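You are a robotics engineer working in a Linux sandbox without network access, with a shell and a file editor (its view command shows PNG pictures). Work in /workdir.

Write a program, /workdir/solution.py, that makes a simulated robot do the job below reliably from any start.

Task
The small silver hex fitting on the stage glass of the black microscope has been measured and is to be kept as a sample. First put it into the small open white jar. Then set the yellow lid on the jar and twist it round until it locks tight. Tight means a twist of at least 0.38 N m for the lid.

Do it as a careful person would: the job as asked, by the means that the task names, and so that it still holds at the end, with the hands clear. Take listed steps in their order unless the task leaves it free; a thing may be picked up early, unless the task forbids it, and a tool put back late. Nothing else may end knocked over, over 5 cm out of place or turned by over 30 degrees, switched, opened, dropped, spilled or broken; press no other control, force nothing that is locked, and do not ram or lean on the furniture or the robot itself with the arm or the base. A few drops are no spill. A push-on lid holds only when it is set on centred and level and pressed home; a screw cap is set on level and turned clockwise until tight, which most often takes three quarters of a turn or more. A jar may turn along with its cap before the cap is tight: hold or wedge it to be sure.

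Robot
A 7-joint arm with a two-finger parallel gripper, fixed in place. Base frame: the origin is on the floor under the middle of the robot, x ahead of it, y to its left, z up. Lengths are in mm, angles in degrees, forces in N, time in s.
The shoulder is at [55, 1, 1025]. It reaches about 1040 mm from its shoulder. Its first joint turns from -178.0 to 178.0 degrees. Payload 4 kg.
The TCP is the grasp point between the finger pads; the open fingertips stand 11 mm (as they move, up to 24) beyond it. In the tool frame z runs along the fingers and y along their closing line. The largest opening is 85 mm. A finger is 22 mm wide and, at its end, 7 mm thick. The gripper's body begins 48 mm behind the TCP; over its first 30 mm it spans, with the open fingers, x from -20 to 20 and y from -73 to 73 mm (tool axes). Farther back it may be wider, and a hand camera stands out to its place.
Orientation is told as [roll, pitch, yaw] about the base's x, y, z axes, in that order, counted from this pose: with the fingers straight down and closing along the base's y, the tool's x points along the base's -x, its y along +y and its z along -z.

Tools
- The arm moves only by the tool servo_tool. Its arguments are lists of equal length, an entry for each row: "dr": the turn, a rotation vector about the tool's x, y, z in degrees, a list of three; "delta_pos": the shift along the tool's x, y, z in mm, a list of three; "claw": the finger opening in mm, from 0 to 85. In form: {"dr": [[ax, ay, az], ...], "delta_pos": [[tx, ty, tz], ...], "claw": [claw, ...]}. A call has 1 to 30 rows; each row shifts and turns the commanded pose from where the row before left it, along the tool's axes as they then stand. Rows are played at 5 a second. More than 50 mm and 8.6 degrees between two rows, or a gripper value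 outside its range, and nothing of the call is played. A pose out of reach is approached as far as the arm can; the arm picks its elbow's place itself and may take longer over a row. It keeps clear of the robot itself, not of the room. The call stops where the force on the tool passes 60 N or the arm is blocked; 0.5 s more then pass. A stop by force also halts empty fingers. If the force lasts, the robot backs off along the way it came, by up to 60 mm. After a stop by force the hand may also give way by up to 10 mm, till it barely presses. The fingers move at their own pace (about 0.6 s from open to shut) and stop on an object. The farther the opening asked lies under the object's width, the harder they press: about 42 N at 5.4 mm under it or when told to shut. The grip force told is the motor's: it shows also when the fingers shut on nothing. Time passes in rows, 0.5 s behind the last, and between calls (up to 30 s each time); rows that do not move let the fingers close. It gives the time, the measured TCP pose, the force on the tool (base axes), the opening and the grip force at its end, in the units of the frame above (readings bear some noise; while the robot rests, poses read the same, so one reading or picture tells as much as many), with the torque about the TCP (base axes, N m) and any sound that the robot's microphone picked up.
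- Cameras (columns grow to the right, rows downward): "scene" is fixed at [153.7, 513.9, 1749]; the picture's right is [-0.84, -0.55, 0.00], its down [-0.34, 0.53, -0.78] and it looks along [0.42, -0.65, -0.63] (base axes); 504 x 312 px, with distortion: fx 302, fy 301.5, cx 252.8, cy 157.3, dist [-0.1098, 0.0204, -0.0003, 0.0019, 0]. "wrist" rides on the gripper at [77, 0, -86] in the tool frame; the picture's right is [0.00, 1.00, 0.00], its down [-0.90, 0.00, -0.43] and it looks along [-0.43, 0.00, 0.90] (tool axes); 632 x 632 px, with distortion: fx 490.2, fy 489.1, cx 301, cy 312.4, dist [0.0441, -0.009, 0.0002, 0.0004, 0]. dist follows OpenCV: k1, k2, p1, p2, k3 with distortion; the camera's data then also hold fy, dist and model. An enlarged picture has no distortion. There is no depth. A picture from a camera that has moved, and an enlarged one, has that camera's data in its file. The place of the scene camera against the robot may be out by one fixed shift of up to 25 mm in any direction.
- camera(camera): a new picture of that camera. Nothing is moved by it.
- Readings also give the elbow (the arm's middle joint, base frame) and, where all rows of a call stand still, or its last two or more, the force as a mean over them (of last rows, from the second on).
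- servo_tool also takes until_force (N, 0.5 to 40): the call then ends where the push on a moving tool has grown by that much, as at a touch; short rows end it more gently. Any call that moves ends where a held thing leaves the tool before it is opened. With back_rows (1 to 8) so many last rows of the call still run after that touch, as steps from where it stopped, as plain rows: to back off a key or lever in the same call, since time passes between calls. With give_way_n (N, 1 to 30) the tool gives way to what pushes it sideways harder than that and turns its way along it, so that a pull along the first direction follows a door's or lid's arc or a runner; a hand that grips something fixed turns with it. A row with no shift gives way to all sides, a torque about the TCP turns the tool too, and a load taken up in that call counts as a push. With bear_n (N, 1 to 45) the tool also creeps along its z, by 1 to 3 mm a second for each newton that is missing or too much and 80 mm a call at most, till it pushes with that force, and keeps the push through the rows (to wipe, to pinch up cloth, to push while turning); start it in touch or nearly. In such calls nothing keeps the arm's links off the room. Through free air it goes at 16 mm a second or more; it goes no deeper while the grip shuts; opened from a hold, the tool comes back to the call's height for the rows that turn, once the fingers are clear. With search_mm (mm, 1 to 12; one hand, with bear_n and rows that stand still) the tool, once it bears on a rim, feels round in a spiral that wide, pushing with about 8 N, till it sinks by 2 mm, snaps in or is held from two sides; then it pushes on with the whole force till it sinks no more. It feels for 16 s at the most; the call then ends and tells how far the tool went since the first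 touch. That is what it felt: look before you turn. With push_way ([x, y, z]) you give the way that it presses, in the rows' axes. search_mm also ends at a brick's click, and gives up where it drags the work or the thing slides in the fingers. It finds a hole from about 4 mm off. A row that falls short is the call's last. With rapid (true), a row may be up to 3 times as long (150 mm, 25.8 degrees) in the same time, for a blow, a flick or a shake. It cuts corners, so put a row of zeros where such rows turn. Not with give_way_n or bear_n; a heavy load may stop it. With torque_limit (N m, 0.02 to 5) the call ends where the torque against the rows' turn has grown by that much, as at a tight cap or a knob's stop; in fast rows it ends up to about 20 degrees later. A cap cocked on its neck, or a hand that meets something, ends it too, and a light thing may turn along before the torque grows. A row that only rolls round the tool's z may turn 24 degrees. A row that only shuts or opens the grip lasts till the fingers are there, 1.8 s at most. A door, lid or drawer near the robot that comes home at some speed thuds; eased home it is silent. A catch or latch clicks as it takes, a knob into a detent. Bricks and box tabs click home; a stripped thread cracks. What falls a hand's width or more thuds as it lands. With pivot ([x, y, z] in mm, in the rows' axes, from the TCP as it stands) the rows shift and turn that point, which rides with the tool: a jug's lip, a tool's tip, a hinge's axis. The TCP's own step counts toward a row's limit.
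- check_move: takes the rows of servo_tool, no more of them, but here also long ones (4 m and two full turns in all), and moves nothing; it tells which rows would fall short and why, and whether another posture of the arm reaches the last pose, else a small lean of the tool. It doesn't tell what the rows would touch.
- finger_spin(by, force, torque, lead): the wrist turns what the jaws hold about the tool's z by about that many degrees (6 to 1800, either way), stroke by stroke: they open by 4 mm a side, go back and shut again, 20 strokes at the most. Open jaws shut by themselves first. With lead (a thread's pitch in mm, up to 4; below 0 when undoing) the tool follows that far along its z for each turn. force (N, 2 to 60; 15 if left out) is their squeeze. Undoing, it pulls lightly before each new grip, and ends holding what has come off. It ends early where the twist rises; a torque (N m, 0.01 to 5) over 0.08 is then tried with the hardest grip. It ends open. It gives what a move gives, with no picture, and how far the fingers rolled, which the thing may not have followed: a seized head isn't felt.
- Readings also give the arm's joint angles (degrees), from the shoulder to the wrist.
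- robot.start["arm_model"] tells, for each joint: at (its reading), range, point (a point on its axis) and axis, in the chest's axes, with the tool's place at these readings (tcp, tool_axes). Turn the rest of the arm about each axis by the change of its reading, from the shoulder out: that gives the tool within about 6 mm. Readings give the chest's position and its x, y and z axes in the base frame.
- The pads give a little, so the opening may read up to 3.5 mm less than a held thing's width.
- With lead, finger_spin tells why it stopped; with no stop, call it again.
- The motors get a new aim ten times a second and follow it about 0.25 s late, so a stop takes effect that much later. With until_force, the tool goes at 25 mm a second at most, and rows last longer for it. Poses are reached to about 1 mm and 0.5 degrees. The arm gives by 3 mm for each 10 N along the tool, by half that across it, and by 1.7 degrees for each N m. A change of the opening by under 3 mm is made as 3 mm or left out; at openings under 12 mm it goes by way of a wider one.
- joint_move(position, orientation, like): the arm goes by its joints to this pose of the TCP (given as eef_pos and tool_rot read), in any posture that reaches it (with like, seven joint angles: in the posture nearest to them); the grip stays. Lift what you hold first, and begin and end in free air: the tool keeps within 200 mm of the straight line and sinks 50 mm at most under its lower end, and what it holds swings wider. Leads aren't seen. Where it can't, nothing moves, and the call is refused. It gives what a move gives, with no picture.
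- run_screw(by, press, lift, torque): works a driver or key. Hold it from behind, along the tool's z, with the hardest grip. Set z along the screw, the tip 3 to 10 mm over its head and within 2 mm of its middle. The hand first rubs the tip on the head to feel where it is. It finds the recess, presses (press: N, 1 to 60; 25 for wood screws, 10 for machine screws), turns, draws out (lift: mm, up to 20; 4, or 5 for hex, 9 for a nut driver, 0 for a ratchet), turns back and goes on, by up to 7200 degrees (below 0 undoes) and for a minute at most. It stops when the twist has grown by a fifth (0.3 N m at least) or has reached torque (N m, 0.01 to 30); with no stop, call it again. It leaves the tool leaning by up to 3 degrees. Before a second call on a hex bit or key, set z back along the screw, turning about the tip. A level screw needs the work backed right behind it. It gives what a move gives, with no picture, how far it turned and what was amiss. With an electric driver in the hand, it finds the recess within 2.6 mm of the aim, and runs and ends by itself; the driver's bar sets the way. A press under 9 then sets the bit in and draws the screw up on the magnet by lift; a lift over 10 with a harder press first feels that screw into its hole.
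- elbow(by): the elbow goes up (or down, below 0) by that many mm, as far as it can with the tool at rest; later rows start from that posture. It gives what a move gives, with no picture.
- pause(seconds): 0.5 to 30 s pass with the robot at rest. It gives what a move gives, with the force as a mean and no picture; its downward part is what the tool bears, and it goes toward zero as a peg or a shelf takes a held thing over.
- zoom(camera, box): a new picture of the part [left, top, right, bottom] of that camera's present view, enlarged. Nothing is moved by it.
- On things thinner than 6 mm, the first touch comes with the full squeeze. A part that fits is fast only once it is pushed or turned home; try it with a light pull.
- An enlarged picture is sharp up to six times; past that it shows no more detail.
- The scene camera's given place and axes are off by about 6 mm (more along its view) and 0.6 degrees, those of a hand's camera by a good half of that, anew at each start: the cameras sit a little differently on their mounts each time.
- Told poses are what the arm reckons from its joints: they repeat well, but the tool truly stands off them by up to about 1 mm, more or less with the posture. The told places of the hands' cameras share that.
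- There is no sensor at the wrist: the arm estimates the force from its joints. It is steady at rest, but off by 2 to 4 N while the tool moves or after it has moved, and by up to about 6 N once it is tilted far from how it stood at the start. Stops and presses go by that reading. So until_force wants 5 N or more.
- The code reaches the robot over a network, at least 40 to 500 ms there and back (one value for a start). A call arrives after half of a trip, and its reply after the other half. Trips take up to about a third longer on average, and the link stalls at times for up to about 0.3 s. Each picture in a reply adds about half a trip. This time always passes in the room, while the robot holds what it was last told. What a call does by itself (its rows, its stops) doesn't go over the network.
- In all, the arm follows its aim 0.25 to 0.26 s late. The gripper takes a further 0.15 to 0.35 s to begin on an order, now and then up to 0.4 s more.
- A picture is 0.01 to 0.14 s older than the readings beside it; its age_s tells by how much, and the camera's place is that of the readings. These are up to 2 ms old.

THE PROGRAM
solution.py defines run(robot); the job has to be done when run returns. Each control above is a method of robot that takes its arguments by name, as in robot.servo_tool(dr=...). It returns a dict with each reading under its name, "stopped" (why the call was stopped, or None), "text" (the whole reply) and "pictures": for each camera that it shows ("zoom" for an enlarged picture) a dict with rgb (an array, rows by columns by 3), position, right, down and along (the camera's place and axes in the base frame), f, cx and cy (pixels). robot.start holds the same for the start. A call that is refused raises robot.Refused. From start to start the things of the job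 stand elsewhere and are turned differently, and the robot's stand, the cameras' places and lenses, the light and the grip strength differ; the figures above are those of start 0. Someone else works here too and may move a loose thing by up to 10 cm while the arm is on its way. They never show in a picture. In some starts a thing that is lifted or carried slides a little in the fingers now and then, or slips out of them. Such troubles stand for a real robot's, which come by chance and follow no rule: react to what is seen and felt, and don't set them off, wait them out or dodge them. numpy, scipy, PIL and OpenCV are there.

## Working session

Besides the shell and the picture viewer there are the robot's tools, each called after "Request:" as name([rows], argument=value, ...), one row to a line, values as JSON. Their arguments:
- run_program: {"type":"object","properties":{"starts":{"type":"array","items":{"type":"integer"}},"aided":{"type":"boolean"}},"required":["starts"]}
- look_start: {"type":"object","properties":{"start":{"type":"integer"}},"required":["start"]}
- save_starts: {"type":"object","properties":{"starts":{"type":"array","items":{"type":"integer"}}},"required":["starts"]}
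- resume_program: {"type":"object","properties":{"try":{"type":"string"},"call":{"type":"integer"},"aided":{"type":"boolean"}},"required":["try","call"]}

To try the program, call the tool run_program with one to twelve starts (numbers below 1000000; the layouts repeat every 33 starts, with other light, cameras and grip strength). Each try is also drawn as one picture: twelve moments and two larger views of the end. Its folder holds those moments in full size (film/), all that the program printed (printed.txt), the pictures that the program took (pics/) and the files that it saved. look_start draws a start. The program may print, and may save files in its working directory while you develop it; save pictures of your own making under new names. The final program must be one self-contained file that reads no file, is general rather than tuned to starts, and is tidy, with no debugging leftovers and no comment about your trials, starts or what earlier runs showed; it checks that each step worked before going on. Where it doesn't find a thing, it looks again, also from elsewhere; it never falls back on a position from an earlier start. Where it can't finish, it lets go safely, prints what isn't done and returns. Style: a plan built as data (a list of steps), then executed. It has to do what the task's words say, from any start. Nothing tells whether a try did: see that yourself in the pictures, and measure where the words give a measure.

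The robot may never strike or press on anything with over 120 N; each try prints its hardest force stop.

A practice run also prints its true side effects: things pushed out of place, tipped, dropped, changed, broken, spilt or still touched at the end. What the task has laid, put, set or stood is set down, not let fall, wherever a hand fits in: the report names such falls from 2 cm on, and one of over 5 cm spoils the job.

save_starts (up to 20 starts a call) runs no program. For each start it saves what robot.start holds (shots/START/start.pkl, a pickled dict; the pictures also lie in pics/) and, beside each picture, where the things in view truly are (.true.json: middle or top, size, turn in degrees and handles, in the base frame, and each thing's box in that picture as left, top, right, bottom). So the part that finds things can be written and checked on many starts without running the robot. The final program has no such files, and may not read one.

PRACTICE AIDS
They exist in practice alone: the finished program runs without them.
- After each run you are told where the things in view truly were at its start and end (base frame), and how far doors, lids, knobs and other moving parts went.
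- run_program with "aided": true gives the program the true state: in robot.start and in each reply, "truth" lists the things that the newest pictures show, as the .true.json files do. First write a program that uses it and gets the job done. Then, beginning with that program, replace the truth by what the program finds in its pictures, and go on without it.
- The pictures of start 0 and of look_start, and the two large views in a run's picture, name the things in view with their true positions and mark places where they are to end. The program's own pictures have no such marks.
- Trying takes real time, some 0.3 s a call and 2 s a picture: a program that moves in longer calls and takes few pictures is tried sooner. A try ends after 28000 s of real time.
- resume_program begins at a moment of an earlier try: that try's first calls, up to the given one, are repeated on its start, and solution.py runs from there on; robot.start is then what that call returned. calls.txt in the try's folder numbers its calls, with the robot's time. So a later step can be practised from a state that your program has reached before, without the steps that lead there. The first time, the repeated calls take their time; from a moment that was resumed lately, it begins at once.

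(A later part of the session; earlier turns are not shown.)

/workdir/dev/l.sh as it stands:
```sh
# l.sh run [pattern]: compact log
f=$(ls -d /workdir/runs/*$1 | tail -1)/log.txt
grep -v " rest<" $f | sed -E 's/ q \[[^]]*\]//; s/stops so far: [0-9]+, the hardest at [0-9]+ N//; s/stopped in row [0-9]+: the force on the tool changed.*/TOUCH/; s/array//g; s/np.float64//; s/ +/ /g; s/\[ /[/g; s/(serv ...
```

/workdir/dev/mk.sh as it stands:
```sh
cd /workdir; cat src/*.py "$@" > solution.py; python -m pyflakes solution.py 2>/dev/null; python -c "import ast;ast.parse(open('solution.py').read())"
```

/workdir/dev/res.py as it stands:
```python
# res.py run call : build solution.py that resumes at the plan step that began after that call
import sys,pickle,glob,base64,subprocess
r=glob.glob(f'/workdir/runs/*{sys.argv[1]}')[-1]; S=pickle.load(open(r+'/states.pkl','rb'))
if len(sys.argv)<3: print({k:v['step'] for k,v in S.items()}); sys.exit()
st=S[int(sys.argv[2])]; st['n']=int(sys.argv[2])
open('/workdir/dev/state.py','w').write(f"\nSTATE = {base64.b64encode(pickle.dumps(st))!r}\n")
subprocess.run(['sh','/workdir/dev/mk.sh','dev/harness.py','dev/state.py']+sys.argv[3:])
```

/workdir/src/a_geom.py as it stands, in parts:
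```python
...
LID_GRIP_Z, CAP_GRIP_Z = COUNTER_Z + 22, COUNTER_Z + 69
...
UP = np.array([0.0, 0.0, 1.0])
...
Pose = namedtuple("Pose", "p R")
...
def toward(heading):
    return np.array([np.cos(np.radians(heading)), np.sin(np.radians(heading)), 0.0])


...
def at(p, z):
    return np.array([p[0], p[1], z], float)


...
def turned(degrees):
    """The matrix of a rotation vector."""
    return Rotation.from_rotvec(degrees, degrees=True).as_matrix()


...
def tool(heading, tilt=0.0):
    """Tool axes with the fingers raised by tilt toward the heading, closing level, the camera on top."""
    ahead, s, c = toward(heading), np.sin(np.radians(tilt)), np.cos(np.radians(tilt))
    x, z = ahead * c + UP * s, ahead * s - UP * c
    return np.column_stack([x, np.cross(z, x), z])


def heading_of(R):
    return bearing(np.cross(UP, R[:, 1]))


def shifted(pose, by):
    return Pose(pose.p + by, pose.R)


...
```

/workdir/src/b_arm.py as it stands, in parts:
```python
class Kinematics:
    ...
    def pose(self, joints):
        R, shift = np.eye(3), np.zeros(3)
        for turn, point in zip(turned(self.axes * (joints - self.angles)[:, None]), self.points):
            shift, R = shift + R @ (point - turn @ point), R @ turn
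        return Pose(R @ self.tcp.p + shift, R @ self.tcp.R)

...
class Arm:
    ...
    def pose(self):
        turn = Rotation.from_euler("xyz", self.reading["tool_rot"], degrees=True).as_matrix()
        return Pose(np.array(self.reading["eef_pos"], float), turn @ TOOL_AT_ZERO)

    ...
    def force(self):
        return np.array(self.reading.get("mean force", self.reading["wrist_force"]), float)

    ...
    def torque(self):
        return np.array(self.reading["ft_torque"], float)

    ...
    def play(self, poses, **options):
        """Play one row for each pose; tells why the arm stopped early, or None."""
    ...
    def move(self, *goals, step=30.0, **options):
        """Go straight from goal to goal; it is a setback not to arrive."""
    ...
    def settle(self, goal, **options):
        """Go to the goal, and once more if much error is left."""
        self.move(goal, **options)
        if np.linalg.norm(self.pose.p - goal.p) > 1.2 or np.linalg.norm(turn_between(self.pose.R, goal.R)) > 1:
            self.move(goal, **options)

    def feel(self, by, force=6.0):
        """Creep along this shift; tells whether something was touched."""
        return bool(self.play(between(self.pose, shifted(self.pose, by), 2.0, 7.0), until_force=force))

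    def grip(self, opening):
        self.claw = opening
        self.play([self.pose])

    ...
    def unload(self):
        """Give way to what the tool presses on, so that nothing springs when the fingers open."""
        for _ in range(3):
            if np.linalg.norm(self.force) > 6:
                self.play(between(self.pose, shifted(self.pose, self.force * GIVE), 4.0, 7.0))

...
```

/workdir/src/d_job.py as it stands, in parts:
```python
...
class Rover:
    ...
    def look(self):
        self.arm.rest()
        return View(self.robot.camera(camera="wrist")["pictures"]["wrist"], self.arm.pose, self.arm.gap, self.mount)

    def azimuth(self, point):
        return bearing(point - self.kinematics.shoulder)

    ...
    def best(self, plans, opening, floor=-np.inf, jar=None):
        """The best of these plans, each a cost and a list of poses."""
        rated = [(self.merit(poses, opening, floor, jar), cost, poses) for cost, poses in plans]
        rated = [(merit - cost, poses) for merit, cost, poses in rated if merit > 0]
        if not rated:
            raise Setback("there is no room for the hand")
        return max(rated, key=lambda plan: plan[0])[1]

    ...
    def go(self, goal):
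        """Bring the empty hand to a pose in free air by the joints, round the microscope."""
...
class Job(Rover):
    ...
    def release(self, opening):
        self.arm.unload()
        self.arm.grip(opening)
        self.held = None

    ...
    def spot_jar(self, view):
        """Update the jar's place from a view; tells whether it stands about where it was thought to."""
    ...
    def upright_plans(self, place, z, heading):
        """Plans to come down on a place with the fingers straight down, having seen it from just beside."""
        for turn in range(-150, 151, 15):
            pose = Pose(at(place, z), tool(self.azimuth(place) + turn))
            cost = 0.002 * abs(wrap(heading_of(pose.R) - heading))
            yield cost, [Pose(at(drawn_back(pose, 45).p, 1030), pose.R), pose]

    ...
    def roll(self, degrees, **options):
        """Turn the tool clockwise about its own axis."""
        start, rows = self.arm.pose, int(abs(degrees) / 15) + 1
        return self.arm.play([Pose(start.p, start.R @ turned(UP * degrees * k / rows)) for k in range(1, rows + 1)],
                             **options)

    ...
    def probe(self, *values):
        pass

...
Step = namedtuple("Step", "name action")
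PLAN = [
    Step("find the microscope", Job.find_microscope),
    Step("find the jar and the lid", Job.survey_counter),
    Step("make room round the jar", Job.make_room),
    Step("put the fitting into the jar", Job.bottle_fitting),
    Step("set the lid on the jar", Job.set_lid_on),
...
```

```bash
cd /workdir; sed -n 322,365p src/d_job.py; cat dev/lp2.py; cat dev/lp.py; ls runs | tail -20; cat dev/base.py | head -120
```

```text
    def see_fitting(self, view):
        fitting = find_held_fitting(view, self.thing) if self.arm.gap > 15 else None
        if fitting is None:
            raise Setback("the fitting is not between the fingers")
        self.hold(fitting)

    def bottle_fitting(self):
        self.take_fitting()
        tilt = np.degrees(np.arccos(-self.arm.pose.R[2, 2]))
        self.arm.move(drawn_back(self.arm.pose, 70, 12))
        for _ in range(4):
            over, sight, _ = self.best(self.drop_plans(self.arm.pose, tilt), 22)[-3:]
            self.arm.move(over, sight)
            view = self.look()
            self.see_fitting(view)
            if not self.spot_jar(view):
                continue
            self.arm.move(standing(self.arm.pose, self.thing, self.jar + UP * 12))
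            view = self.look()
            self.see_fitting(view)
            self.arm.settle(standing(self.arm.pose, self.thing, self.jar + UP * 4))
            if jar_shows(view, self.jar) and self.arm.feel(-UP * 34) and self.thing.p[2] < RIM_Z - SINK:
                break
            self.arm.move(Pose(at(self.arm.pose.p, sight.p[2]), self.arm.pose.R))
        else:
            raise Setback("the fitting does not go into the jar's mouth")
        self.arm.play([self.arm.pose] * 5, bear_n=8, push_way=(self.arm.pose.R.T @ -UP).tolist())
        self.arm.grip(25)
        self.held = None
        self.look()
        self.arm.move(shifted(self.arm.pose, UP * 70), step=10)
        self.arm.claw = 62
        self.go(self.vantage(at(self.jar, COUNTER_Z), 230, 0, 0))
        self.spot_jar(self.look())

    # The lid

    def upright_plans(self, place, z, heading):
        """Plans to come down on a place with the fingers straight down, having seen it from just beside."""
        for turn in range(-150, 151, 15):
            pose = Pose(at(place, z), tool(self.azimuth(place) + turn))
            cost = 0.002 * abs(wrap(heading_of(pose.R) - heading))
            yield cost, [Pose(at(drawn_back(pose, 45).p, 1030), pose.R), pose]

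import numpy as np
from scipy.optimize import linprog
# wall at -y; single hand contact on the lid's top edge at alpha from +y toward +x; given radial and vertical load, most tangential force
def solve(alpha,Nh,Fz,rf=24,hw=(20,38),mu=.25):
    W=lambda p,f: np.r_[f,np.cross(p,f)]; z=np.array([0,0,1.]); cols=[]
    for a in np.radians(np.arange(0,360,15)):
        e=np.array([np.cos(a),np.sin(a),0])
        for b in np.radians(np.arange(0,360,15)): cols.append(W(rf*e,z+mu*np.array([np.cos(b),np.sin(b),0])))
    for h in hw:
        for b in np.radians(np.arange(0,360,15)): cols.append(W([0,-28,h],np.array([mu*np.cos(b),1,mu*np.sin(b)])))
    a=np.radians(alpha); n=np.array([np.sin(a),np.cos(a),0]); t=np.array([np.cos(a),-np.sin(a),0]); p=23.5*n+62*z
    A=np.column_stack(cols+[W(p,t)]); out=[]
    for s in (-1,1):
        r=linprog(np.r_[np.zeros(len(cols)),s],A_eq=A,b_eq=-W(p,-Nh*n-Fz*z),bounds=[(0,None)]*len(cols)+[(None,None)])
        out.append(r.x[-1] if r.status==0 else np.nan)
    return out
if __name__=='__main__':
  for rf,hw in ((24,(20,38)),(19,(20,38)),(24,(20,30))):
    print(rf,hw)
    for beta in (30,38,45,52,60):
        row=[]
        for alpha in (30,35,40,45,50,55,60,65):
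            Nh,Fz=np.cos(np.radians(beta)),np.sin(np.radians(beta)); T,lo=solve(alpha,Nh,Fz,rf,hw); k=55/np.hypot(1,T)
            row.append(f"{alpha}:{lo*k*.0235:.2f}-{T*k*.0235:.2f}")
        print('  beta',beta,' '.join(row))
import numpy as np
from scipy.optimize import linprog
# wall at +x, z up, lid turned clockwise (about -z). forces on the jar
def solve(psi,G,Fmax,mu=.25,mp=.55,aw=33,theta=0):
    cols=[];tags=[]
    W=lambda p,f: np.r_[f,np.cross(p,f)]
    z=np.array([0,0,1.])
    t=np.radians(theta); up=np.array([np.sin(t),0,np.cos(t)]); nw=np.array([-np.cos(t),0,np.sin(t)])
    if theta==0:
        for a in np.radians(np.arange(0,360,15)):
            e=np.array([np.cos(a),np.sin(a),0]); cols.append(W(24*e,z+mu*np.cross(z,e))); tags.append('f')
        cols.append(W([28,0,aw],np.array([-1,mu,0]))); tags.append('w')
    else:
        cols.append(W([-25,0,0],up+[0,-mu,0])); tags.append('f')
        cols.append(W([27,0,2],nw+[0,mu,0])); tags.append('w')
    c=np.array([-np.sin(np.radians(psi)),np.cos(np.radians(psi)),0]); s=np.cross(c,z)
    for sg in (1,-1):
        for h in (48,61):
            for a in np.radians(np.arange(0,360,15)):
                cols.append(W(sg*23.5*c+h*z,-sg*c+mp*(np.cos(a)*s+np.sin(a)*z))); tags.append('p')
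    A=np.array(cols).T; tags=np.array(tags); pad=(tags=='p')*1.
    T=A[5]*(1-pad)
    dirs=np.random.RandomState(0).randn(1500,3); dirs/=np.linalg.norm(dirs,axis=1)[:,None]
    r=linprog(-T,A_ub=dirs@(A[:3]*pad),b_ub=np.full(len(dirs),Fmax),A_eq=np.vstack([A,pad]),b_eq=np.r_[np.zeros(6),2*G])
    x=r.x; return round(T@x/1000,3),(A[:3]*pad@x).round(0)
for G in (34,42,50):
    for F in (45,55):
        print(G,F,'tilt45',solve(0,G,F,theta=45))
        for psi in (-60,-45,-30,-15,0,15,30,45,60): print('    psi',psi,solve(psi,G,F))
023_start22
023_start25
023_start29
023_start7
024_start0
025_start0
026_start0
027_start0
028_start0
029_start1
029_start3
029_start4
029_start5
029_start6
029_start8
030_start0
031_start0
031_start4
032_start0
032_start5
import numpy as np, cv2, pickle
from scipy.spatial.transform import Rotation as Rot
R0=np.diag([-1.,1,-1])
def rot_of(rpy): return Rot.from_euler('xyz',rpy,degrees=True).as_matrix()@R0
def rpy_of(R): return Rot.from_matrix(R@R0).as_euler('xyz',degrees=True)
def unit(v): v=np.asarray(v,float); return v/np.linalg.norm(v)
def project(pic,P):
    P=np.asarray(P,float); d=P-pic['position']
    z=d@pic['along']; x=d@pic['right']/z; y=d@pic['down']/z
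    k=pic.get('dist')
    if k is not None:
        r2=x*x+y*y; g=1+k[0]*r2+k[1]*r2**2+k[4]*r2**3
        x,y=x*g+2*k[2]*x*y+k[3]*(r2+2*x*x), y*g+k[2]*(r2+2*y*y)+2*k[3]*x*y
    return np.stack([pic['cx']+pic['f']*x,pic['cy']+pic.get('fy',pic['f'])*y],-1)
def rays(pic,uv):
    uv=np.asarray(uv,float); K=np.array([[pic['f'],0,pic['cx']],[0,pic.get('fy',pic['f']),pic['cy']],[0,0,1]])
    k=pic.get('dist'); k=np.zeros(5) if k is None else np.asarray(k,float)
    n=cv2.undistortPoints(uv.reshape(-1,1,2),K,k).reshape(uv.shape)
    return n[...,:1]*pic['right']+n[...,1:]*pic['down']+pic['along']
def on_plane(pic,uv,z):
    r=rays(pic,uv); return pic['position']+r*((z-pic['position'][2])/r[...,2:])
def rows_to(p,R,p1,R1,step=40,ang=7.5):
    rv=Rot.from_matrix(R.T@R1).as_rotvec()
    n=int(max(1,np.ceil(np.linalg.norm(p1-p)/step),np.ceil(np.degrees(np.linalg.norm(rv))/ang)))
    dr=[];dp=[]
    for i in range(n):
        Ri=R@Rot.from_rotvec(rv*i/n).as_matrix()
        dp.append((Ri.T@(p1-p)/n).tolist()); dr.append(np.degrees(rv/n).tolist())
    return dr,dp
def truth(r,name):
    for t in r.get('truth',[]):
        if t['name']==name: return t
def frame(z,xhint):
    z=unit(z); x=unit(np.asarray(xhint,float)-z*np.dot(xhint,z)); return np.column_stack([x,np.cross(z,x),z])
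class Arm:
    def __init__(s,robot):
        s.robot=robot; s.last=robot.start; s.claw=85; s.n=0
    @property
    def p(s): return np.array(s.last['eef_pos'])
    @property
    def R(s): return rot_of(s.last['tool_rot'])
    def note(s,r):
        s.last=r; print(r['text'].replace('\n',' | ')); return r
    def go(s,p1,R1=None,step=40,ang=7.5,**kw):
        R1=s.R if R1 is None else R1
        dr,dp=rows_to(s.p,s.R,np.asarray(p1,float),R1,step,ang)
        for i in range(0,len(dr),30):
            r=s.note(s.robot.servo_tool(dr=dr[i:i+30],delta_pos=dp[i:i+30],claw=[s.claw]*len(dr[i:i+30]),**kw))
            if r['stopped']: break
        return r
    def grip(s,c,n=1):
        s.claw=c; return s.note(s.robot.servo_tool(dr=[[0,0,0]]*n,delta_pos=[[0,0,0]]*n,claw=[c]*n))
    def keep(s,pic,name):
        pickle.dump(pic,open(name+'.pkl','wb')); return pic
    def look(s,name,cam='wrist'):
        return s.keep(s.robot.camera(camera=cam)['pictures'][cam],name)
    def zoom(s,name,cam,box):
        return s.keep(s.robot.zoom(camera=cam,box=[int(b) for b in box])['pictures']['zoom'],name)
def tool(heading,tilt):
    h,t=np.radians([heading,tilt]); f=np.array([np.cos(h),np.sin(h),0]); up=np.array([0,0,1.])
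    return frame(f*np.sin(t)-up*np.cos(t), f*np.cos(t)+up*np.sin(t))
from scipy.optimize import least_squares
class Kin:
    def __init__(s,st):
        m=st['arm_model']; s.at=np.array(m['at']); s.rng=np.array(m['range']); c=np.array(st['chest position'])
        s.pt=np.array(m['point'])+c; s.ax=np.array([unit(a) for a in m['axis']]); s.tcp=np.array(m['tcp'])+c; s.R=np.array(m['tool_axes']).T
    def fk(s,q):
        R=np.eye(3);t=np.zeros(3);pts=[]
        Rs=Rot.from_rotvec(s.ax*np.radians(np.asarray(q)-s.at)[:,None]).as_matrix()
        for Ri,p in zip(Rs,s.pt):
            pts.append(R@p+t); t=R@(p-Ri@p)+t; R=R@Ri
        return R@s.tcp+t,R@s.R,np.array(pts)
    def ik(s,p,R,q0):
        def res(q):
            a,B,_=s.fk(q); return np.r_[a-p,5*np.degrees(Rot.from_matrix(B@R.T).as_rotvec()),0.02*q[2],0.002*(q-q0)]
        r=least_squares(res,np.clip(q0,s.rng[:,0]+3,s.rng[:,1]-3),bounds=(s.rng[:,0]+2,s.rng[:,1]-2))
        return r.x,np.linalg.norm(r.fun[:6])
def setup(robot):
    import sys; sys.stdout=open('log.txt','w',buffering=1)
    a=Arm(robot); k=Kin(robot.start) if 'arm_model' in robot.start else None
    def jm(p1,R1,q0=np.array([5,0,0,90,0,60,0.])):
        p1=np.asarray(p1,float); q=k.ik(p1,R1,q0)[0] if k else q0
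        a.note(robot.joint_move(position=p1.tolist(),orientation=rpy_of(R1).tolist(),like=q.tolist()))
    def tr():
        r=robot.camera(camera='scene'); print([(t['name'][:3],t['centre'],t.get('yaw'),t.get('tilt'),t.get('foot_top_z'),t.get('now')) for t in r['truth'] if t['name'][:3] in('hex','yel','lid')]); return r
    return a,jm,tr
def extra(a,robot):
    def turn(d,n,dz=0,**kw):
        r=a.last=robot.servo_tool(dr=[[0,0,d/n]]*n,delta_pos=[[0,0,dz/n]]*n,claw=[a.claw]*n,**kw); return r
    def rel():
        r=robot.camera(camera='scene'); j=truth(r,'yellow-lidded specimen jar'); l=truth(r,'lid')
        if j and l: print('#   jar',j['centre'],j['yaw'],j['tilt'],'lid',l['centre'],l['yaw'],'rel',(l['yaw']-j['yaw']+180)%360-180); return np.array(l['centre'])
    def unload():
        F=a.R.T@a.last['wrist_force']
        if np.linalg.norm(F)>4: a.last=robot.servo_tool(dr=[[0,0,0]]*2,delta_pos=[(F*[.075,.075,.15]).tolist()]*2,claw=[a.claw]*2)
    return turn,rel,unload
```

View /workdir/start0/pics/000_scene.png

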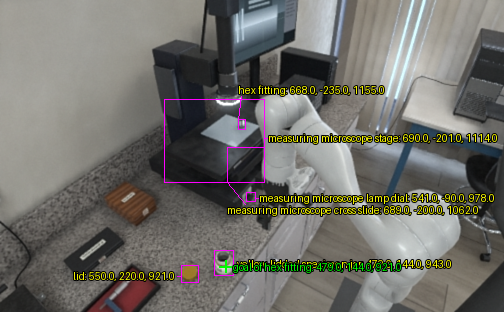

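```bash
cd /workdir; cat dev/e16.py | head -60; ls runs/028_start0; grep -E "^#" runs/028_start0/log.txt | head -60; sh dev/l.sh 032_start0 "." 190 | awk '/STEP twist/,/STEP put the jar back/' | head -70
```

```text
def run(robot):
    a,jm,tr=setup(robot); a.claw=0; turn,rel,unload=extra(a,robot)
    unload(); c=rel(); a.grip(62)
    a.go([c[0],c[1],1060],tool(0,0)); a.go([c[0],c[1],1060],tool(-45,0)); R=tool(-50,70)
    back=14
    g=np.array([c[0],c[1],970.5])-R[:,2]*back
    off=g-[c[0],c[1],968]; piv=R.T@-off
    a.go(g-R[:,2]*50,R); a.go(g,R); a.go(g,R); a.grip(0); a.look('w0'); rel(); print('# g',g)
    w=np.array([640,15,968.])+off
    a.go(g+[0,0,10],R); a.go(w+[0,30,10],R); a.go(w+[0,0,2],R); a.go(w+[0,0,2],R)
    def rows(n,shift=(0,0,0),deg=0,**kw):
        R=a.R; dr=[];dp=[]
        for i in range(n):
            dp.append((R.T@np.array(shift)/n).tolist()); dr.append((R.T@[0,0,-deg/n]).tolist()); R=Rot.from_rotvec([0,0,-np.radians(deg/n)]).as_matrix()@R
        dr+=[[0,0,0]]*2; dp+=[[0,0,0]]*2
        return a.note(robot.servo_tool(dr=dr,delta_pos=dp,claw=[0]*(n+2),pivot=piv.tolist(),**kw))
    rows(1); F0=np.array(a.last['mean force']); print('# tare',F0)
    a.go(w+[0,-30,2],R,step=1.5,until_force=6); print('# wall',a.p-off,a.last['wrist_force'])
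    def show(n):
        r=a.last; print('#',n,(a.p+a.R@piv).round(1),r['tool_rot'],'F',(r['wrist_force']-F0).round(1),'T',r['ft_torque'],r['finger_gap'],r['stopped'])
    def load(Ft,k=.8,deg=0):
        F=a.last['wrist_force']-F0; e=np.array(Ft)-F; rows(3,-k*e*[.45,.6,.5],deg); show('turn' if deg else 'load')
    load((3,12,12));load((6,22,22)); load((9,34,34)); load((10,34,34));  load((10,34,34)); rel()
    for i in range(7):
        load((13,35,35),.8,5); rel()
    load((0,0,0),.9); load((0,0,0),1)
    a.go(a.p+[0,10,8]); a.go(w+[0,30,10],R); a.go(g+[0,0,10],R); a.go(g,R); a.grip(62); rel()
calls.txt
film
film.png
log.txt
pics
printed.txt
solution.py
#   jar [515.0, 96.0, 943.0] 167.0 1 lid [515.0, 96.0, 971.0] -87.0 rel 106.0
# 10 [-2.4, -0.3, 10.0] [515.7  95.2 983.1]
#   jar [516.0, 96.0, 943.0] 152.0 0 lid [516.0, 96.0, 969.0] 108.0 rel -44.0
#   jar [515.0, 95.0, 943.0] 152.0 0 lid [515.0, 95.0, 969.0] 108.0 rel -44.0
# N 3 [-0.2, -1.5, 3.6] [0.08, -0.1, 0.05] [515.4  94.9 981.9]
#   jar [515.0, 94.0, 943.0] 80.0 0 lid [515.0, 94.0, 969.0] 36.0 rel -44.0
# N 6 [-0.1, -1.6, 6.4] [-0.07, 0.12, -0.06] [516.3  93.2 982.2]
#   jar [516.0, 94.0, 943.0] 9.0 0 lid [516.0, 94.0, 969.0] -36.0 rel -45.0
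# N 10 [-0.3, -1.3, 9.0] [0.0, 0.2, 0.1] [516.8  93.7 980.7]
#   jar [519.0, 89.0, 943.0] 9.0 0 lid [519.0, 89.0, 968.0] -104.0 rel -113.0
# N 15 [0.0, -2.4, 15.2] [0.05, 0.07, 0.1] [520.9  88.  981. ]
#   jar [520.0, 89.0, 943.0] -38.0 0 lid [520.0, 88.0, 968.0] -176.0 rel -138.0
# N 20 [-1.4, -3.4, 19.4] [0.02, 0.25, -0.03] [522.   86.9 982. ]
#   jar [521.0, 87.0, 943.0] -109.0 0 lid [521.0, 87.0, 968.0] 112.0 rel -139.0
# N 25 [1.0, -4.0, 24.3] [-0.07, 0.6, 0.05] [523.5  85.7 981.3]
#   jar [521.0, 87.0, 943.0] -180.0 0 lid [521.0, 87.0, 968.0] 40.0 rel -140.0
# N 30 [-1.8, -4.0, 30.3] [0.35, 0.26, -0.02] [524.7  87.  981.3]
#   jar [522.0, 86.0, 943.0] 110.0 0 lid [522.0, 86.0, 968.0] -31.0 rel -141.0
# N 35 [-1.3, -0.9, 34.6] [-0.39, -0.28, 0.01] [527.   85.9 981.7]
#   jar [525.0, 86.0, 943.0] 39.0 0 lid [525.0, 86.0, 968.0] -104.0 rel -143.0
# N 40 [0.2, -3.2, 40.3] [0.17, 0.09, 0.01] [529.8  85.9 979.8]
#   jar [522.0, 92.0, 943.0] -30.0 0 lid [522.0, 92.0, 968.0] -174.0 rel -144.0
# N 45 [1.2, -0.5, 45.2] [-0.15, -0.11, 0.25] [526.8  92.9 976. ]
#   jar [525.0, 91.0, 943.0] -98.0 0 lid [525.0, 91.0, 968.0] 117.0 rel -145.0
STEP twist the lid tight call 112
113 t189 swing<go<twist [656.3 67. 1028.9] h-27.7 t79.3 r39.2 F [1.5 -1.2 -1.2] Tz -0.17 g 62.3 0.0 
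114 t191 move<settle<twist [629.1 42.9 991.7] h-28.3 t79.3 r39.1 F [0.8 -0.8 -1.3] Tz -0.02 g 0.0 23.9 
116 t195 feel<twist<tighten_lid [623.1 38.5 984.8] h-28.5 t79.9 r38.9 F [1.7 0. 0.3] Tz -0.02 g 0.0 23.4 TOUCH
117 t196 twist<tighten_lid<action [624.4 37.1 983.6] h-28.8 t80.0 r39.1 F [1.9 4.8 5.2] Tz 0.06 g 0.0 24.3 
# probe [1.3 1.5 -0. 1.9] fit[622, 2, 933]y132t1 jar[613, 6, 943]y22t1 lid[613, 6, 968]y-137t1 REL -159
119 t197 twist<tighten_lid<action [623.4 36.2 982.7] h-28.3 t80.3 r38.8 F [6.2 10. 12.7] Tz 0.21 g 0.0 23.3 
# probe [4.6 6.4 3.4 1.9] fit[621, 2, 933]y132t1 jar[612, 6, 943]y22t1 lid[612, 5, 968]y-138t1 REL -160
121 t199 twist<tighten_lid<action [620.5 35.3 981.5] h-28.4 t80.9 r38.5 F [8.4 17.6 21.8] Tz 0.15 g 0.0 23.9 
# probe [11.2 13.9 4.5 0.7] fit[618, 2, 933]y132t2 jar[608, 5, 943]y22t2 lid[608, 5, 968]y-140t2 REL -162
123 t200 twist<tighten_lid<action [619.3 34.3 979.5] h-27.8 t81.0 r38.4 F [11.8 24.1 27.4] Tz 0.19 g 0.0 23.9 
# probe [17.9 23. 8.8 0.7] fit[616, 1, 933]y132t2 jar[606, 5, 943]y22t2 lid[606, 5, 968]y-140t2 REL -162
125 t202 twist<tighten_lid<action [618.4 33.6 979.2] h-27.6 t81.4 r38.4 F [7.5 26.9 30.1] Tz 0.0 g 0.0 23.5 
# probe [24.7 28.6 11.5 0.6] fit[614, 1, 933]y130t2 jar[605, 5, 943]y20t2 lid[604, 4, 968]y-143t2 REL -163
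127 t203 twist<tighten_lid<action [618.8 32.7 978.8] h-26.9 t81.6 r38.6 F [8.1 28.1 31.9] Tz -0.04 g 0.0 24.4 
# probe [23.3 31.3 16.4 1.5] fit[613, 0, 933]y127t2 jar[604, 5, 943]y16t2 lid[604, 4, 968]y-146t2 REL -162
129 t204 twist<tighten_lid<action [620.1 33. 979.3] h-26.2 t81.7 r38.7 F [1.7 2.2 2.1] Tz 0.01 g 0.0 23.9 stops so far: 1 stopped in row 2: the arm was blocked (hand on something outside); t
130 t205 move<twist<tighten_lid [625.1 35.8 984.8] h-26.1 t81.5 r38.7 F [1.8 0.6 0.3] Tz -0.19 g 0.0 23.3 stops so far: 1
# probe [1.7 1.5 0.3 0. ] fit[612, 1, 933]y125t0 jar[603, 6, 943]y15t0 lid[603, 6, 968]y-149t0 REL -164
133 t207 move<twist<tighten_lid [651.9 59.9 1020.5] h-26.1 t81.5 r38.7 F [-0.4 -0.5 -0.6] Tz -0.05 g 0.0 23.8 stops so far: 1
twist 0.3978165755616119
134 t210 swing<go<tighten_lid [596.1 78.4 1035.4] h-76.0 t69.9 r0.1 F [2. -0.4 -0.8] Tz -0.38 g 0.0 23.9 stops so far: 1
136 PIC 23 tighten_lid<action fit[612, 1, 933]y125t0 jar[603, 6, 943]y15t0 lid[603, 6, 968]y-149t0 REL -164
 find_lid [603.5 7.3 968.5] [0.67, 0.52] 0.0s
137 t215 swing<go<twist [645.9 66.2 1029.3] h-28.3 t79.4 r39.2 F [0.9 -0.6 -1.1] Tz -0.15 g 66.5 0.0 stops so far: 1
138 t217 move<settle<twist [618.9 42.6 991.4] h-27.7 t79.4 r39.2 F [0.3 -0.8 0.2] Tz 0.02 g 0.0 33.0 stops so far: 1
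140 t221 feel<twist<tighten_lid [612.8 37.9 983.4] h-27.9 t79.9 r39.0 F [1.1 -1.7 0.4] Tz 0.18 g 0.0 33.0 stops so far: 1 TOUCH
141 t222 twist<tighten_lid<action [612.8 36.9 982.7] h-28.0 t80.0 r38.9 F [3. 5.7 7.4] Tz 0.01 g 0.0 33.2 stops so far: 1
# probe [-0. 0.2 -1.1 0.8] fit[610, 0, 933]y125t0 jar[602, 5, 943]y15t0 lid[602, 5, 968]y-149t0 REL -164
143 t223 twist<tighten_lid<action [612.1 36.2 982.1] h-27.9 t80.5 r38.7 F [5.8 12.4 15.7] Tz 0.17 g 0.0 32.9 stops so far: 1
# probe [6.3 7.2 3.2 0.8] fit[610, 0, 932]y125t1 jar[601, 5, 943]y15t1 lid[601, 5, 968]y-149t1 REL -164
145 t225 twist<tighten_lid<action [610.9 35.6 981.5] h-27.8 t81.1 r38.5 F [8.8 18.8 24.8] Tz 0.37 g 0.0 33.1 stops so far: 1
# probe [12.8 15.5 6.4 0.5] fit[609, 0, 932]y125t1 jar[600, 5, 942]y15t1 lid[600, 4, 968]y-149t1 REL -164
147 t226 twist<tighten_lid<action [609.3 35.6 980.9] h-27.3 t81.5 r38.4 F [10.1 23.7 29.2] Tz 0.37 g 0.0 32.5 stops so far: 1
# probe [19.3 24.6 9.2 -0.6] fit[608, 0, 932]y125t1 jar[599, 5, 942]y15t1 lid[599, 4, 968]y-149t1 REL -164
149 t227 twist<tighten_lid<action [610.1 35.6 978.7] h-26.3 t81.6 r38.5 F [9.6 24.6 30. ] Tz 0.36 g 0.0 33.4 stops so far: 1
# probe [23.5 29. 12.1 -0. ] fit[607, 0, 932]y125t1 jar[599, 5, 942]y15t1 lid[599, 4, 968]y-149t1 REL -164
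151 t229 twist<tighten_lid<action [610.7 36.8 979.2] h-25.5 t82.0 r38.7 F [0.8 3.2 2.6] Tz -0.21 g 0.0 33.3 stops so far: 2 stopped in row 3: the arm was blocked (hand on something outside);
152 t230 move<twist<tighten_lid [615.7 38.8 985.2] h-25.5 t81.8 r38.6 F [0.4 -0.7 -1.8] Tz -0.11 g 0.0 33.3 stops so far: 2
# probe [0.1 -2. -0.2 0. ] fit[606, 1, 933]y124t0 jar[598, 6, 943]y13t0 lid[598, 6, 968]y-151t0 REL -164
155 t232 move<twist<tighten_lid [642.7 62.7 1020.8] h-25.4 t81.7 r38.6 F [1.7 0.4 -0.9] Tz -0.3 g 0.0 32.6 stops so far: 2
twist 0.307460328939782
156 t235 swing<go<tighten_lid [585.7 78.2 1034.7] h-76.0 t69.9 r-0.0 F [1. -0.6 0.3] Tz -0.32 g 0.0 33.5 stops so far: 2
158 PIC 24 tighten_lid<action fit[606, 1, 933]y124t0 jar[598, 6, 943]y13t0 lid[598, 6, 968]y-151t0 REL -164
 find_lid [598.2 7.1 968.5] [0.69, 0.55] 0.0s
STEP put the jar back call 158
```

```bash
cd /workdir; python dev/res.py 032_start0; cat > dev/x1.py <<'EOF'

def experiment(j):
    a = j.arm
    a.claw = 62
    sight, grasp = j.best(j.upright_plans(j.jar, 985, j.azimuth(j.jar)), 62)
    j.go(sight); j.spot_jar(j.look())
    a.move(Pose(at(j.jar, 1000), grasp.R)); a.settle(Pose(at(j.jar, 981), grasp.R)); a.grip(0)
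    for N in (3, 40, 20):
        a.play([a.pose] * 8, bear_n=N)
        rec = {1: [], -1: []}
        for k in range(70):
            s = 1 if k % 2 else -1
            j.roll(s * 12, bear_n=N)
            rec[s].append(np.r_[a.torque[2], a.force[2]])
        for s in rec: print('#', N, s, np.round(np.mean(rec[s], 0), 3).tolist(), np.round(np.std(rec[s], 0), 3).tolist())
    j.release(62)
PLAN[:] = [Step("set the lid on the jar", experiment)]
EOF
python dev/res.py 032_start0 63 dev/x1.py
```

```text
{0: 'find the microscope', 7: 'find the jar and the lid', 22: 'put the fitting into the jar', 63: 'set the lid on the jar', 80: 'run the lid down its thread', 96: 'wedge the jar', 112: 'twist the lid tight', 158: 'put the jar back'}
```

Request:
resume_program(try="runs/032_start0", call=63, aided=true)

```text
start 0: the program ran to its end; ended at 311 s after 221 calls; force stops 0; side effects: none; picture: runs/033_start0/film.png
truly, at the start (base frame, mm): hex fitting middle [668.0, -235.0, 1155.0], turned 179.0 degrees; yellow-lidded specimen jar middle [479.0, 144.0, 943.0], turned 160.0 degrees; measuring microscope lamp dial middle [541.0, -90.0, 978.0], turned to 180.0 degrees (shut 0.0, open 180.0); lid middle [550.0, 220.0, 921.0], turned -90.0 degrees; measuring microscope stage middle [690.0, -201.0, 1114.0], slid to 0.0 (shut -20.0, open 20.0); measuring microscope cross slide middle [689.0, -200.0, 1062.0], slid to 0.0 (shut -20.0, open 20.0)
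truly, at the end (base frame, mm): hex fitting middle [465.0, 177.0, 933.0], turned -62.0 degrees; yellow-lidded specimen jar middle [472.0, 170.0, 943.0], turned -173.0 degrees; lid middle [550.0, 220.0, 921.0], turned -90.0 degrees; measuring microscope lamp dial middle [541.0, -90.0, 978.0], turned to 180.0 degrees (shut 0.0, open 180.0); third counter unit shallow drawer middle [630.0, 155.0, 766.0], slid to 0.0 (shut 0.0, open 394.0); micrometer case middle [650.0, 420.0, 926.0], turned -90.0 degrees; outside micrometer middle [650.0, 415.0, 935.0], turned -90.0 degrees; instrument case middle [850.0, 340.0, 927.0], turned -93.0 degrees; instrument case middle [900.0, 140.0, 944.0], turned -90.0 degrees; measuring microscope cross slide middle [689.0, -200.0, 1062.0], slid to 0.0 (shut -20.0, open 20.0); measuring microscope front feed screw middle [524.0, -263.0, 1062.0], turned to 0.0 degrees (shut -3600.0, open 3600.0); measuring microscope stage middle [690.0, -201.0, 1114.0], slid to 0.0 (shut -20.0, open 20.0)
truly, parts that move: measuring microscope lamp dial turns from 0 (shut) to 180 (open) degrees: 180 at the start, 180 to 180 on the way, 180 at the end; measuring microscope stage slides from -20 (shut) to 20 (open) mm: 0 at the start, 0 to 0 on the way, 0 at the end; measuring microscope cross slide slides from -20 (shut) to 20 (open) mm: 0 at the start, 0 to 0 on the way, 0 at the end; measuring microscope head slides from 0 (shut) to 40 (open) mm: 10 at the start, 10 to 10 on the way, 10 at the end; third counter unit shallow drawer slides from 0 (shut) to 394 (open) mm: 0 at the start, 0 to 0 on the way, 0 at the end; fourth counter unit shallow drawer slides from 0 (shut) to 394 (open) mm: 0 at the start, 0 to 0 on the way, 0 at the end; measuring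 microscope front feed screw turns from -3600 (shut) to 3600 (open) degrees: 0 at the start, 0 to 0 on the way, 0 at the end
```

```bash
cd /workdir; grep -E "^#" runs/033_start0/log.txt; grep -E "roll" runs/033_start0/log.txt | sed -n '80,88p' | cut -c1-200
```

```text
# 3 1 [-0.059, 2.94] [0.098, 1.078]
# 3 -1 [-0.049, 3.429] [0.084, 1.014]
# 40 1 [0.094, 40.169] [0.078, 1.001]
# 40 -1 [-0.213, 40.014] [0.092, 1.0]
# 20 1 [0.032, 20.709] [0.099, 1.197]
# 20 -1 [-0.156, 19.969] [0.088, 1.072]
151 t189 servo roll<experiment<action [479.5 163.5 978.7] h21.8 t1.8 r0.1 F [ 0.4 -1.2 40.6] Tz 0.15 g 40.5 40.8 q [18 22 -4 92  2 64 -1] 
152 t190 servo roll<experiment<action [479.8 164.6 978.7] h32.6 t1.9 r0.3 F [-0.2 -0.8 41.5] Tz -0.03 g 40.5 40.5 q [16 22 -7 92  3 64  9] 
153 t191 servo roll<experiment<action [479.9 164.1 978.7] h21.5 t1.8 r0.2 F [ 0.7 -1.1 39.2] Tz 0.12 g 40.5 40.4 q [18 22 -4 92  2 64 -2] 
154 t192 servo roll<experiment<action [479.9 164.5 978.7] h33.0 t1.9 r0.1 F [ 0.6  0.8 40.5] Tz -0.08 g 40.5 40.7 q [16 22 -7 92  3 64  9] 
155 t193 servo roll<experiment<action [479.8 163.8 978.6] h21.7 t2.0 r0.1 F [ 0.8 -1.4 41.2] Tz 0.05 g 40.5 40.4 q [18 22 -4 93  2 64 -1] 
156 t194 servo roll<experiment<action [479.8 164.5 978.6] h32.5 t1.9 r0.3 F [ 1.1 -0.8 41. ] Tz -0.1 g 40.5 40.7 q [16 22 -7 92  3 64  9] 
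157 t194 servo roll<experiment<action [479.8 163.8 978.6] h21.7 t1.9 r0.1 F [ 0.6 -0.5 41.6] Tz 0.2 g 40.5 40.5 q [18 22 -4 93  2 64 -1] 
158 t195 servo roll<experiment<action [479.8 164.5 978.6] h32.8 t1.9 r0.3 F [-0.6  0.8 39.7] Tz -0.29 g 40.5 40.6 q [16 22 -7 92  3 64  9] 
159 t196 servo roll<experiment<action [480.2 163.6 978.6] h21.6 t1.5 r0.2 F [-0.3 -1.5 39.7] Tz 0.16 g 40.5 40.3 q [18 22 -4 92  2 65 -1] 
```

```bash
cd /workdir; cat > dev/x2.py <<'EOF'

def experiment(j):
    a = j.arm
    a.claw = 62
    c = j.jar
    R = tool(j.azimuth(c) + 100)
    j.go(Pose(at(c, 1030), R)); j.spot_jar(j.look()); c = j.jar
    r = j.robot.camera(camera='wrist'); print('#', [t for t in r.get('truth', []) if t['name'] in ('lid', 'yellow-lidded specimen jar')])
    def stroke(tilt, N, deg, n=1):
        a.move(Pose(at(c, 1005), R)); a.settle(Pose(at(c, CAP_GRIP_Z), R)); a.grip(0)
        if tilt:
            a.settle(Pose(a.pose.p + UP * 8, turned(toward(j.azimuth(c)) * tilt) @ R))
            a.feel(-UP * 20)
        a.play([a.pose] * 10, bear_n=N)
        j.probe(tilt, N, 0)
        rec = []
        for k in range(n):
            j.roll(deg / n, bear_n=N); rec.append(np.r_[a.force, a.torque[2] * 10])
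        j.probe(*np.mean(rec, 0))
        a.unload()
        a.move(shifted(a.pose, UP * 5)); a.settle(Pose(at(c, CAP_GRIP_Z + 3), tool(heading_of(a.pose.R)))); a.feel(-UP * 10)
        j.release(62); a.move(shifted(a.pose, UP * 25))
    stroke(0, 40, 60); stroke(0, 40, 240, 24); stroke(0, 40, 240)
    stroke(3, 40, 120, 12); stroke(6, 40, 120, 12); stroke(10, 40, 120, 12)
PLAN[:] = [Step("wedge the jar", experiment)]
EOF
python dev/res.py 032_start0 96 dev/x2.py
```

```text
(no output)
```

Request:
resume_program(try="runs/032_start0", call=96, aided=true)

```text
start 0: the program ran to its end; ended at 231 s after 60 calls; force stops 0; side effects: none; picture: runs/034_start0/film.png
truly, at the start (base frame, mm): hex fitting middle [668.0, -235.0, 1155.0], turned 179.0 degrees; yellow-lidded specimen jar middle [479.0, 144.0, 943.0], turned 160.0 degrees; measuring microscope lamp dial middle [541.0, -90.0, 978.0], turned to 180.0 degrees (shut 0.0, open 180.0); lid middle [550.0, 220.0, 921.0], turned -90.0 degrees; measuring microscope stage middle [690.0, -201.0, 1114.0], slid to 0.0 (shut -20.0, open 20.0); measuring microscope cross slide middle [689.0, -200.0, 1062.0], slid to 0.0 (shut -20.0, open 20.0)
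truly, at the end (base frame, mm): yellow-lidded specimen jar middle [481.0, 162.0, 943.0], turned 96.0 degrees; lid middle [481.0, 162.0, 968.0], turned -70.0 degrees; measuring microscope lamp dial middle [541.0, -90.0, 978.0], turned to 180.0 degrees (shut 0.0, open 180.0); third counter unit shallow drawer middle [630.0, 155.0, 766.0], slid to 0.0 (shut 0.0, open 394.0); micrometer case middle [650.0, 420.0, 926.0], turned -90.0 degrees; outside micrometer middle [650.0, 415.0, 935.0], turned -90.0 degrees; measuring microscope cross slide middle [689.0, -200.0, 1062.0], slid to 0.0 (shut -20.0, open 20.0); instrument case middle [850.0, 340.0, 927.0], turned -93.0 degrees; measuring microscope front feed screw middle [524.0, -263.0, 1062.0], turned to 0.0 degrees (shut -3600.0, open 3600.0); measuring microscope stage middle [690.0, -201.0, 1114.0], slid to 0.0 (shut -20.0, open 20.0); instrument case middle [900.0, 140.0, 944.0], turned -90.0 degrees
truly, parts that move: measuring microscope lamp dial turns from 0 (shut) to 180 (open) degrees: 180 at the start, 180 to 180 on the way, 180 at the end; measuring microscope stage slides from -20 (shut) to 20 (open) mm: 0 at the start, 0 to 0 on the way, 0 at the end; measuring microscope cross slide slides from -20 (shut) to 20 (open) mm: 0 at the start, 0 to 0 on the way, 0 at the end; third counter unit shallow drawer slides from 0 (shut) to 394 (open) mm: 0 at the start, 0 to 0 on the way, 0 at the end; third counter unit medium drawer slides from 0 (shut) to 394 (open) mm: 0 at the start, 0 to 0 on the way, 0 at the end; measuring microscope front feed screw turns from -3600 (shut) to 3600 (open) degrees: 0 at the start, 0 to 0 on the way, 0 at the end
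```

```bash
cd /workdir; grep -E "^#|Error|Setback|wedge the jar:" $(ls -d runs/*start0 | tail -1)/log.txt | cut -c1-700
```

```text
# [{'name': 'yellow-lidded specimen jar', 'centre': [479.0, 162.0, 943.0], 'size': [56.0, 56.0, 58.0], 'yaw': 27.0, 'tilt': 0, 'foot_top_z': [914.0, 972.0]}, {'name': 'lid', 'centre': [479.0, 162.0, 968.0], 'size': [47.0, 47.0, 15.0], 'yaw': -133.0, 'tilt': 0, 'foot_top_z': [961.0, 976.0]}]
# probe [ 0 40  0] jar[481, 163, 943]y26t0 lid[481, 163, 968]y-133t0 REL -159
# probe [ 0.5 -2.8 40.8 -0.2] jar[485, 163, 943]y-27t0 lid[485, 163, 968]y168t0 REL -165
# probe [ 0 40  0] jar[482, 162, 943]y-29t0 lid[482, 162, 968]y166t0 REL -165
# probe [ 0.8 -2.  39.9  0.7] jar[485, 164, 943]y95t0 lid[485, 164, 968]y-71t0 REL -166
wedge the jar: the arm did not get there (out of reach)
```

```bash
cd /workdir; python - <<'EOF'
s=open('dev/x2.py').read()
s=s.replace("a.move(Pose(at(c, 1005), R));","j.go(Pose(at(c, 1020), R)); c = T();")
s=s.replace("    def stroke(","    def T(): return np.array([t for t in j.robot.camera(camera='scene')['truth'] + j.robot.camera(camera='wrist')['truth'] if t['name'] == 'lid'][0]['centre'])\n    def stroke(")
s=s.replace("stroke(0, 40, 60); stroke(0, 40, 240, 24); stroke(0, 40, 240)","stroke(0, 40, 60)")
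s=s.replace("    r = j.robot.camera(camera='wrist'); print('#', [t for t in r.get('truth', []) if t['name'] in ('lid', 'yellow-lidded specimen jar')])\n","")
open('dev/x2.py','w').write(s)
EOF
python dev/res.py 032_start0 96 dev/x2.py
```

```text
(no output)
```

Request:
resume_program(try="runs/032_start0", call=96, aided=true)

```text
start 0: the program ran to its end; ended at 171 s after 3 calls; force stops 0; side effects: none; picture: runs/035_start0/film.png
truly, at the start (base frame, mm): hex fitting middle [668.0, -235.0, 1155.0], turned 179.0 degrees; yellow-lidded specimen jar middle [479.0, 144.0, 943.0], turned 160.0 degrees; measuring microscope lamp dial middle [541.0, -90.0, 978.0], turned to 180.0 degrees (shut 0.0, open 180.0); lid middle [550.0, 220.0, 921.0], turned -90.0 degrees; measuring microscope stage middle [690.0, -201.0, 1114.0], slid to 0.0 (shut -20.0, open 20.0); measuring microscope cross slide middle [689.0, -200.0, 1062.0], slid to 0.0 (shut -20.0, open 20.0)
truly, at the end (base frame, mm): yellow-lidded specimen jar middle [479.0, 162.0, 943.0], turned 27.0 degrees; lid middle [479.0, 162.0, 968.0], turned -133.0 degrees; measuring microscope lamp dial middle [541.0, -90.0, 978.0], turned to 180.0 degrees (shut 0.0, open 180.0); third counter unit shallow drawer middle [630.0, 155.0, 766.0], slid to 0.0 (shut 0.0, open 394.0); micrometer case middle [650.0, 420.0, 926.0], turned -90.0 degrees; outside micrometer middle [650.0, 415.0, 935.0], turned -90.0 degrees; measuring microscope cross slide middle [689.0, -200.0, 1062.0], slid to 0.0 (shut -20.0, open 20.0); instrument case middle [850.0, 340.0, 927.0], turned -93.0 degrees; measuring microscope stage middle [690.0, -201.0, 1114.0], slid to 0.0 (shut -20.0, open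 20.0); instrument case middle [900.0, 140.0, 944.0], turned -90.0 degrees
truly, parts that move: measuring microscope lamp dial turns from 0 (shut) to 180 (open) degrees: 180 at the start, 180 to 180 on the way, 180 at the end; measuring microscope stage slides from -20 (shut) to 20 (open) mm: 0 at the start, 0 to 0 on the way, 0 at the end; measuring microscope cross slide slides from -20 (shut) to 20 (open) mm: 0 at the start, 0 to 0 on the way, 0 at the end; third counter unit shallow drawer slides from 0 (shut) to 394 (open) mm: 0 at the start, 0 to 0 on the way, 0 at the end
```

```bash
cd /workdir; grep -E "^#|Error|Setback|wedge the jar:" $(ls -d runs/*start0 | tail -1)/log.txt | cut -c1-700;  sh dev/l.sh $(ls runs | tail -1) "feel"
```

```text
UnboundLocalError: cannot access local variable 'c' where it is not associated with a value
```

```bash
cd /workdir; sed -i 's/j.go(Pose(at(c, 1020), R)); c = T();/c = T(); j.go(Pose(at(c, 1020), R));/' dev/x2.py
python dev/res.py 032_start0 96 dev/x2.py
```

```text
(no output)
```

Request:
resume_program(try="runs/032_start0", call=96, aided=true)

```text
start 0: the program ran to its end; ended at 285 s after 110 calls; force stops 0; side effects: none; picture: runs/036_start0/film.png
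truly, at the start (base frame, mm): hex fitting middle [668.0, -235.0, 1155.0], turned 179.0 degrees; yellow-lidded specimen jar middle [479.0, 144.0, 943.0], turned 160.0 degrees; measuring microscope lamp dial middle [541.0, -90.0, 978.0], turned to 180.0 degrees (shut 0.0, open 180.0); lid middle [550.0, 220.0, 921.0], turned -90.0 degrees; measuring microscope stage middle [690.0, -201.0, 1114.0], slid to 0.0 (shut -20.0, open 20.0); measuring microscope cross slide middle [689.0, -200.0, 1062.0], slid to 0.0 (shut -20.0, open 20.0)
truly, at the end (base frame, mm): yellow-lidded specimen jar middle [486.0, 158.0, 943.0], turned -37.0 degrees; lid middle [486.0, 158.0, 968.0], turned 158.0 degrees; measuring microscope lamp dial middle [541.0, -90.0, 978.0], turned to 180.0 degrees (shut 0.0, open 180.0); third counter unit shallow drawer middle [630.0, 155.0, 766.0], slid to 0.0 (shut 0.0, open 394.0); micrometer case middle [650.0, 420.0, 926.0], turned -90.0 degrees; outside micrometer middle [650.0, 415.0, 935.0], turned -90.0 degrees; measuring microscope cross slide middle [689.0, -200.0, 1062.0], slid to 0.0 (shut -20.0, open 20.0); instrument case middle [850.0, 340.0, 927.0], turned -93.0 degrees; instrument case middle [900.0, 140.0, 944.0], turned -90.0 degrees; measuring microscope front feed screw middle [524.0, -263.0, 1062.0], turned to 0.0 degrees (shut -3600.0, open 3600.0); measuring microscope stage middle [690.0, -201.0, 1114.0], slid to 0.0 (shut -20.0, open 20.0)
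truly, parts that move: measuring microscope lamp dial turns from 0 (shut) to 180 (open) degrees: 180 at the start, 180 to 180 on the way, 180 at the end; measuring microscope stage slides from -20 (shut) to 20 (open) mm: 0 at the start, 0 to 0 on the way, 0 at the end; measuring microscope cross slide slides from -20 (shut) to 20 (open) mm: 0 at the start, 0 to 0 on the way, 0 at the end; third counter unit shallow drawer slides from 0 (shut) to 394 (open) mm: 0 at the start, 0 to 0 on the way, 0 at the end; measuring microscope front feed screw turns from -3600 (shut) to 3600 (open) degrees: 0 at the start, 0 to 0 on the way, 0 at the end
```

```bash
cd /workdir; grep -E "^#|Error|Setback|wedge the jar:" $(ls -d runs/*start0 | tail -1)/log.txt | cut -c1-700;  sh dev/l.sh $(ls runs | tail -1) "feel"
```

```text
# probe [ 0 40  0] jar[480, 162, 943]y26t0 lid[480, 162, 968]y-133t0 REL -159
# probe [ 1.3 -0.6 40.6  1. ] jar[485, 162, 943]y-27t0 lid[484, 162, 968]y167t0 REL -166
# probe [ 3 40  0] jar[479, 164, 943]y-28t0 lid[479, 164, 968]y166t1 REL -166
# probe [ 1.4  0.1 37.9  0.8] jar[486, 165, 943]y-144t1 lid[486, 165, 968]y51t1 REL -165
# probe [ 6 40  0] jar[480, 167, 943]y-144t0 lid[480, 167, 968]y51t1 REL -165
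# probe [ 0.6  0.4 38.1  0.6] jar[485, 167, 943]y97t0 lid[485, 167, 968]y-69t0 REL -166
# probe [10 40  0] jar[479, 167, 943]y90t1 lid[479, 167, 968]y-75t1 REL -165
# probe [ 1.5  1.1 38.   0.8] jar[490, 166, 943]y-27t1 lid[490, 166, 968]y167t1 REL -166
115 t187 feel<stroke<experiment [478.9 161.2 982.5] h61.0 t0.1 r-0.1 F [0.7 -0.7 1.4] Tz -0.11 g 46.7 41.2 TOUCH
124 t198 feel<stroke<experiment [478.5 161.3 984.7] h121.0 t3.0 r0.4 F [-0.5 -0.6 0.5] Tz 0.02 g 46.7 41.9 TOUCH
145 t217 feel<stroke<experiment [478.9 161.1 980.2] h0.8 t0.1 r0.1 F [-0.3 0.2 3.4] Tz -0.03 g 47.1 40.7 TOUCH
154 t231 feel<stroke<experiment [480.8 160.8 984.4] h121.2 t6.2 r1.4 F [0.1 -2.3 0.8] Tz -0.18 g 47.1 42.0 TOUCH
174 t250 feel<stroke<experiment [480. 160.8 979.9] h1.0 t0.4 r-0.4 F [-0.4 -1.2 1.4] Tz -0.17 g 48.1 41.5 TOUCH
183 t264 feel<stroke<experiment [480.8 157.7 985.4] h120.6 t9.8 r2.1 F [-0.1 -0.9 0.9] Tz -0.13 g 47.1 41.7 TOUCH
204 t283 feel<stroke<experiment [481. 157.6 979.1] h0.8 t0.3 r0.2 F [0.8 -0.3 0.9] Tz -0.13 g 48.3 41.9 TOUCH
```

```bash
cd /workdir; grep -n "def wedge_jar" -A75 dev/src_v1/d_job.py | sed -n 1,85p; grep -n "PRESS\|WEDGE" dev/src_v1/a_geom.py
```

```text
39:WEDGE_FORCE = np.array([12.0, 35.0, 35.0])    # on the hand, in the microscope's frame
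40:WEDGE_GIVE = np.array([0.45, 0.6, 0.5])       # mm for each N
```

```bash
cd /workdir; grep -n "WEDGE_" -B12 -A28 dev/src_v1/d_job.py | sed -n 1,90p
```

```text
432-        for x in range(-105, -49, 5):
433-            poses = [hand_at(self.site.point(x, BASE_SIDE + JAR_R + off, SIDE_GRIP_Z), self.site.yaw - 90 + skew,
434-                             SIDE_TILT, 14) for off, skew in ((22, STROKE[0]), (0, STROKE[0]), (0, STROKE[1]))]
435-            yield 0.005 * abs(x + 70), poses
436-
437-    def twist(self):
438-        """Press the jar into the corner between the counter and the base and turn the lid; tells the twist."""
439-        arm, axes = self.arm, self.site.axes
440-        arm.rest()
441-        level, tare, twists = arm.pose.R, arm.force, []
442-
443-        def press(share, turn):
444:            missing = WEDGE_FORCE * share - (arm.force - tare) @ axes
445-            R = arm.pose.R @ turned(0.8 * turn_between(arm.pose.R, turned(-UP * turn) @ level))
446:            lid = self.thing.p - axes @ (0.8 * missing * WEDGE_GIVE)
447-            goal = Pose(lid + R @ arm.pose.R.T @ (arm.pose.p - self.thing.p), R)
448-            if arm.play(between(arm.pose, goal, 4.0, 2.0) + [goal] * 2):
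449-                raise Setback("the wedged jar pushed back too hard")
450-            return arm.torque[2] + np.cross(arm.pose.p - self.thing.p, arm.force - tare)[2] / 1000
451-
452-        free = [press(0, 0)]
453-        if not (arm.feel(-axes[:, 1] * 36) and arm.feel(-UP * 12)):
454-            raise Setback("the jar does not bear on the base and the counter")
455-        for share in (0.35, 0.65, 0.95, 1, 1):
456-            press(share, 0)
457-        sweep = STROKE[0] - STROKE[1]
458-        for turn in np.linspace(0, sweep, 6)[1:]:
459-            twists.append(press(1, turn))
460-        for share in (0.4, 0, 0):
461-            press(share, sweep)
462-        arm.move(shifted(arm.pose, axes @ (0, 22, 4)))
463-        free.append(press(0, sweep))
464-        return np.median(twists[-3:]) - np.mean(free)
465-
466-    def tighten_lid(self):
467-        twists = []
468-        while len(twists) < 3:
469-            self.take_jar()
470-            self.bring_jar(self.best(self.wedge_holds(), 0)[0])
471-            twists.append(self.twist())
472-            self.set_jar_down()
473-            print("twist", twists)
474-
```

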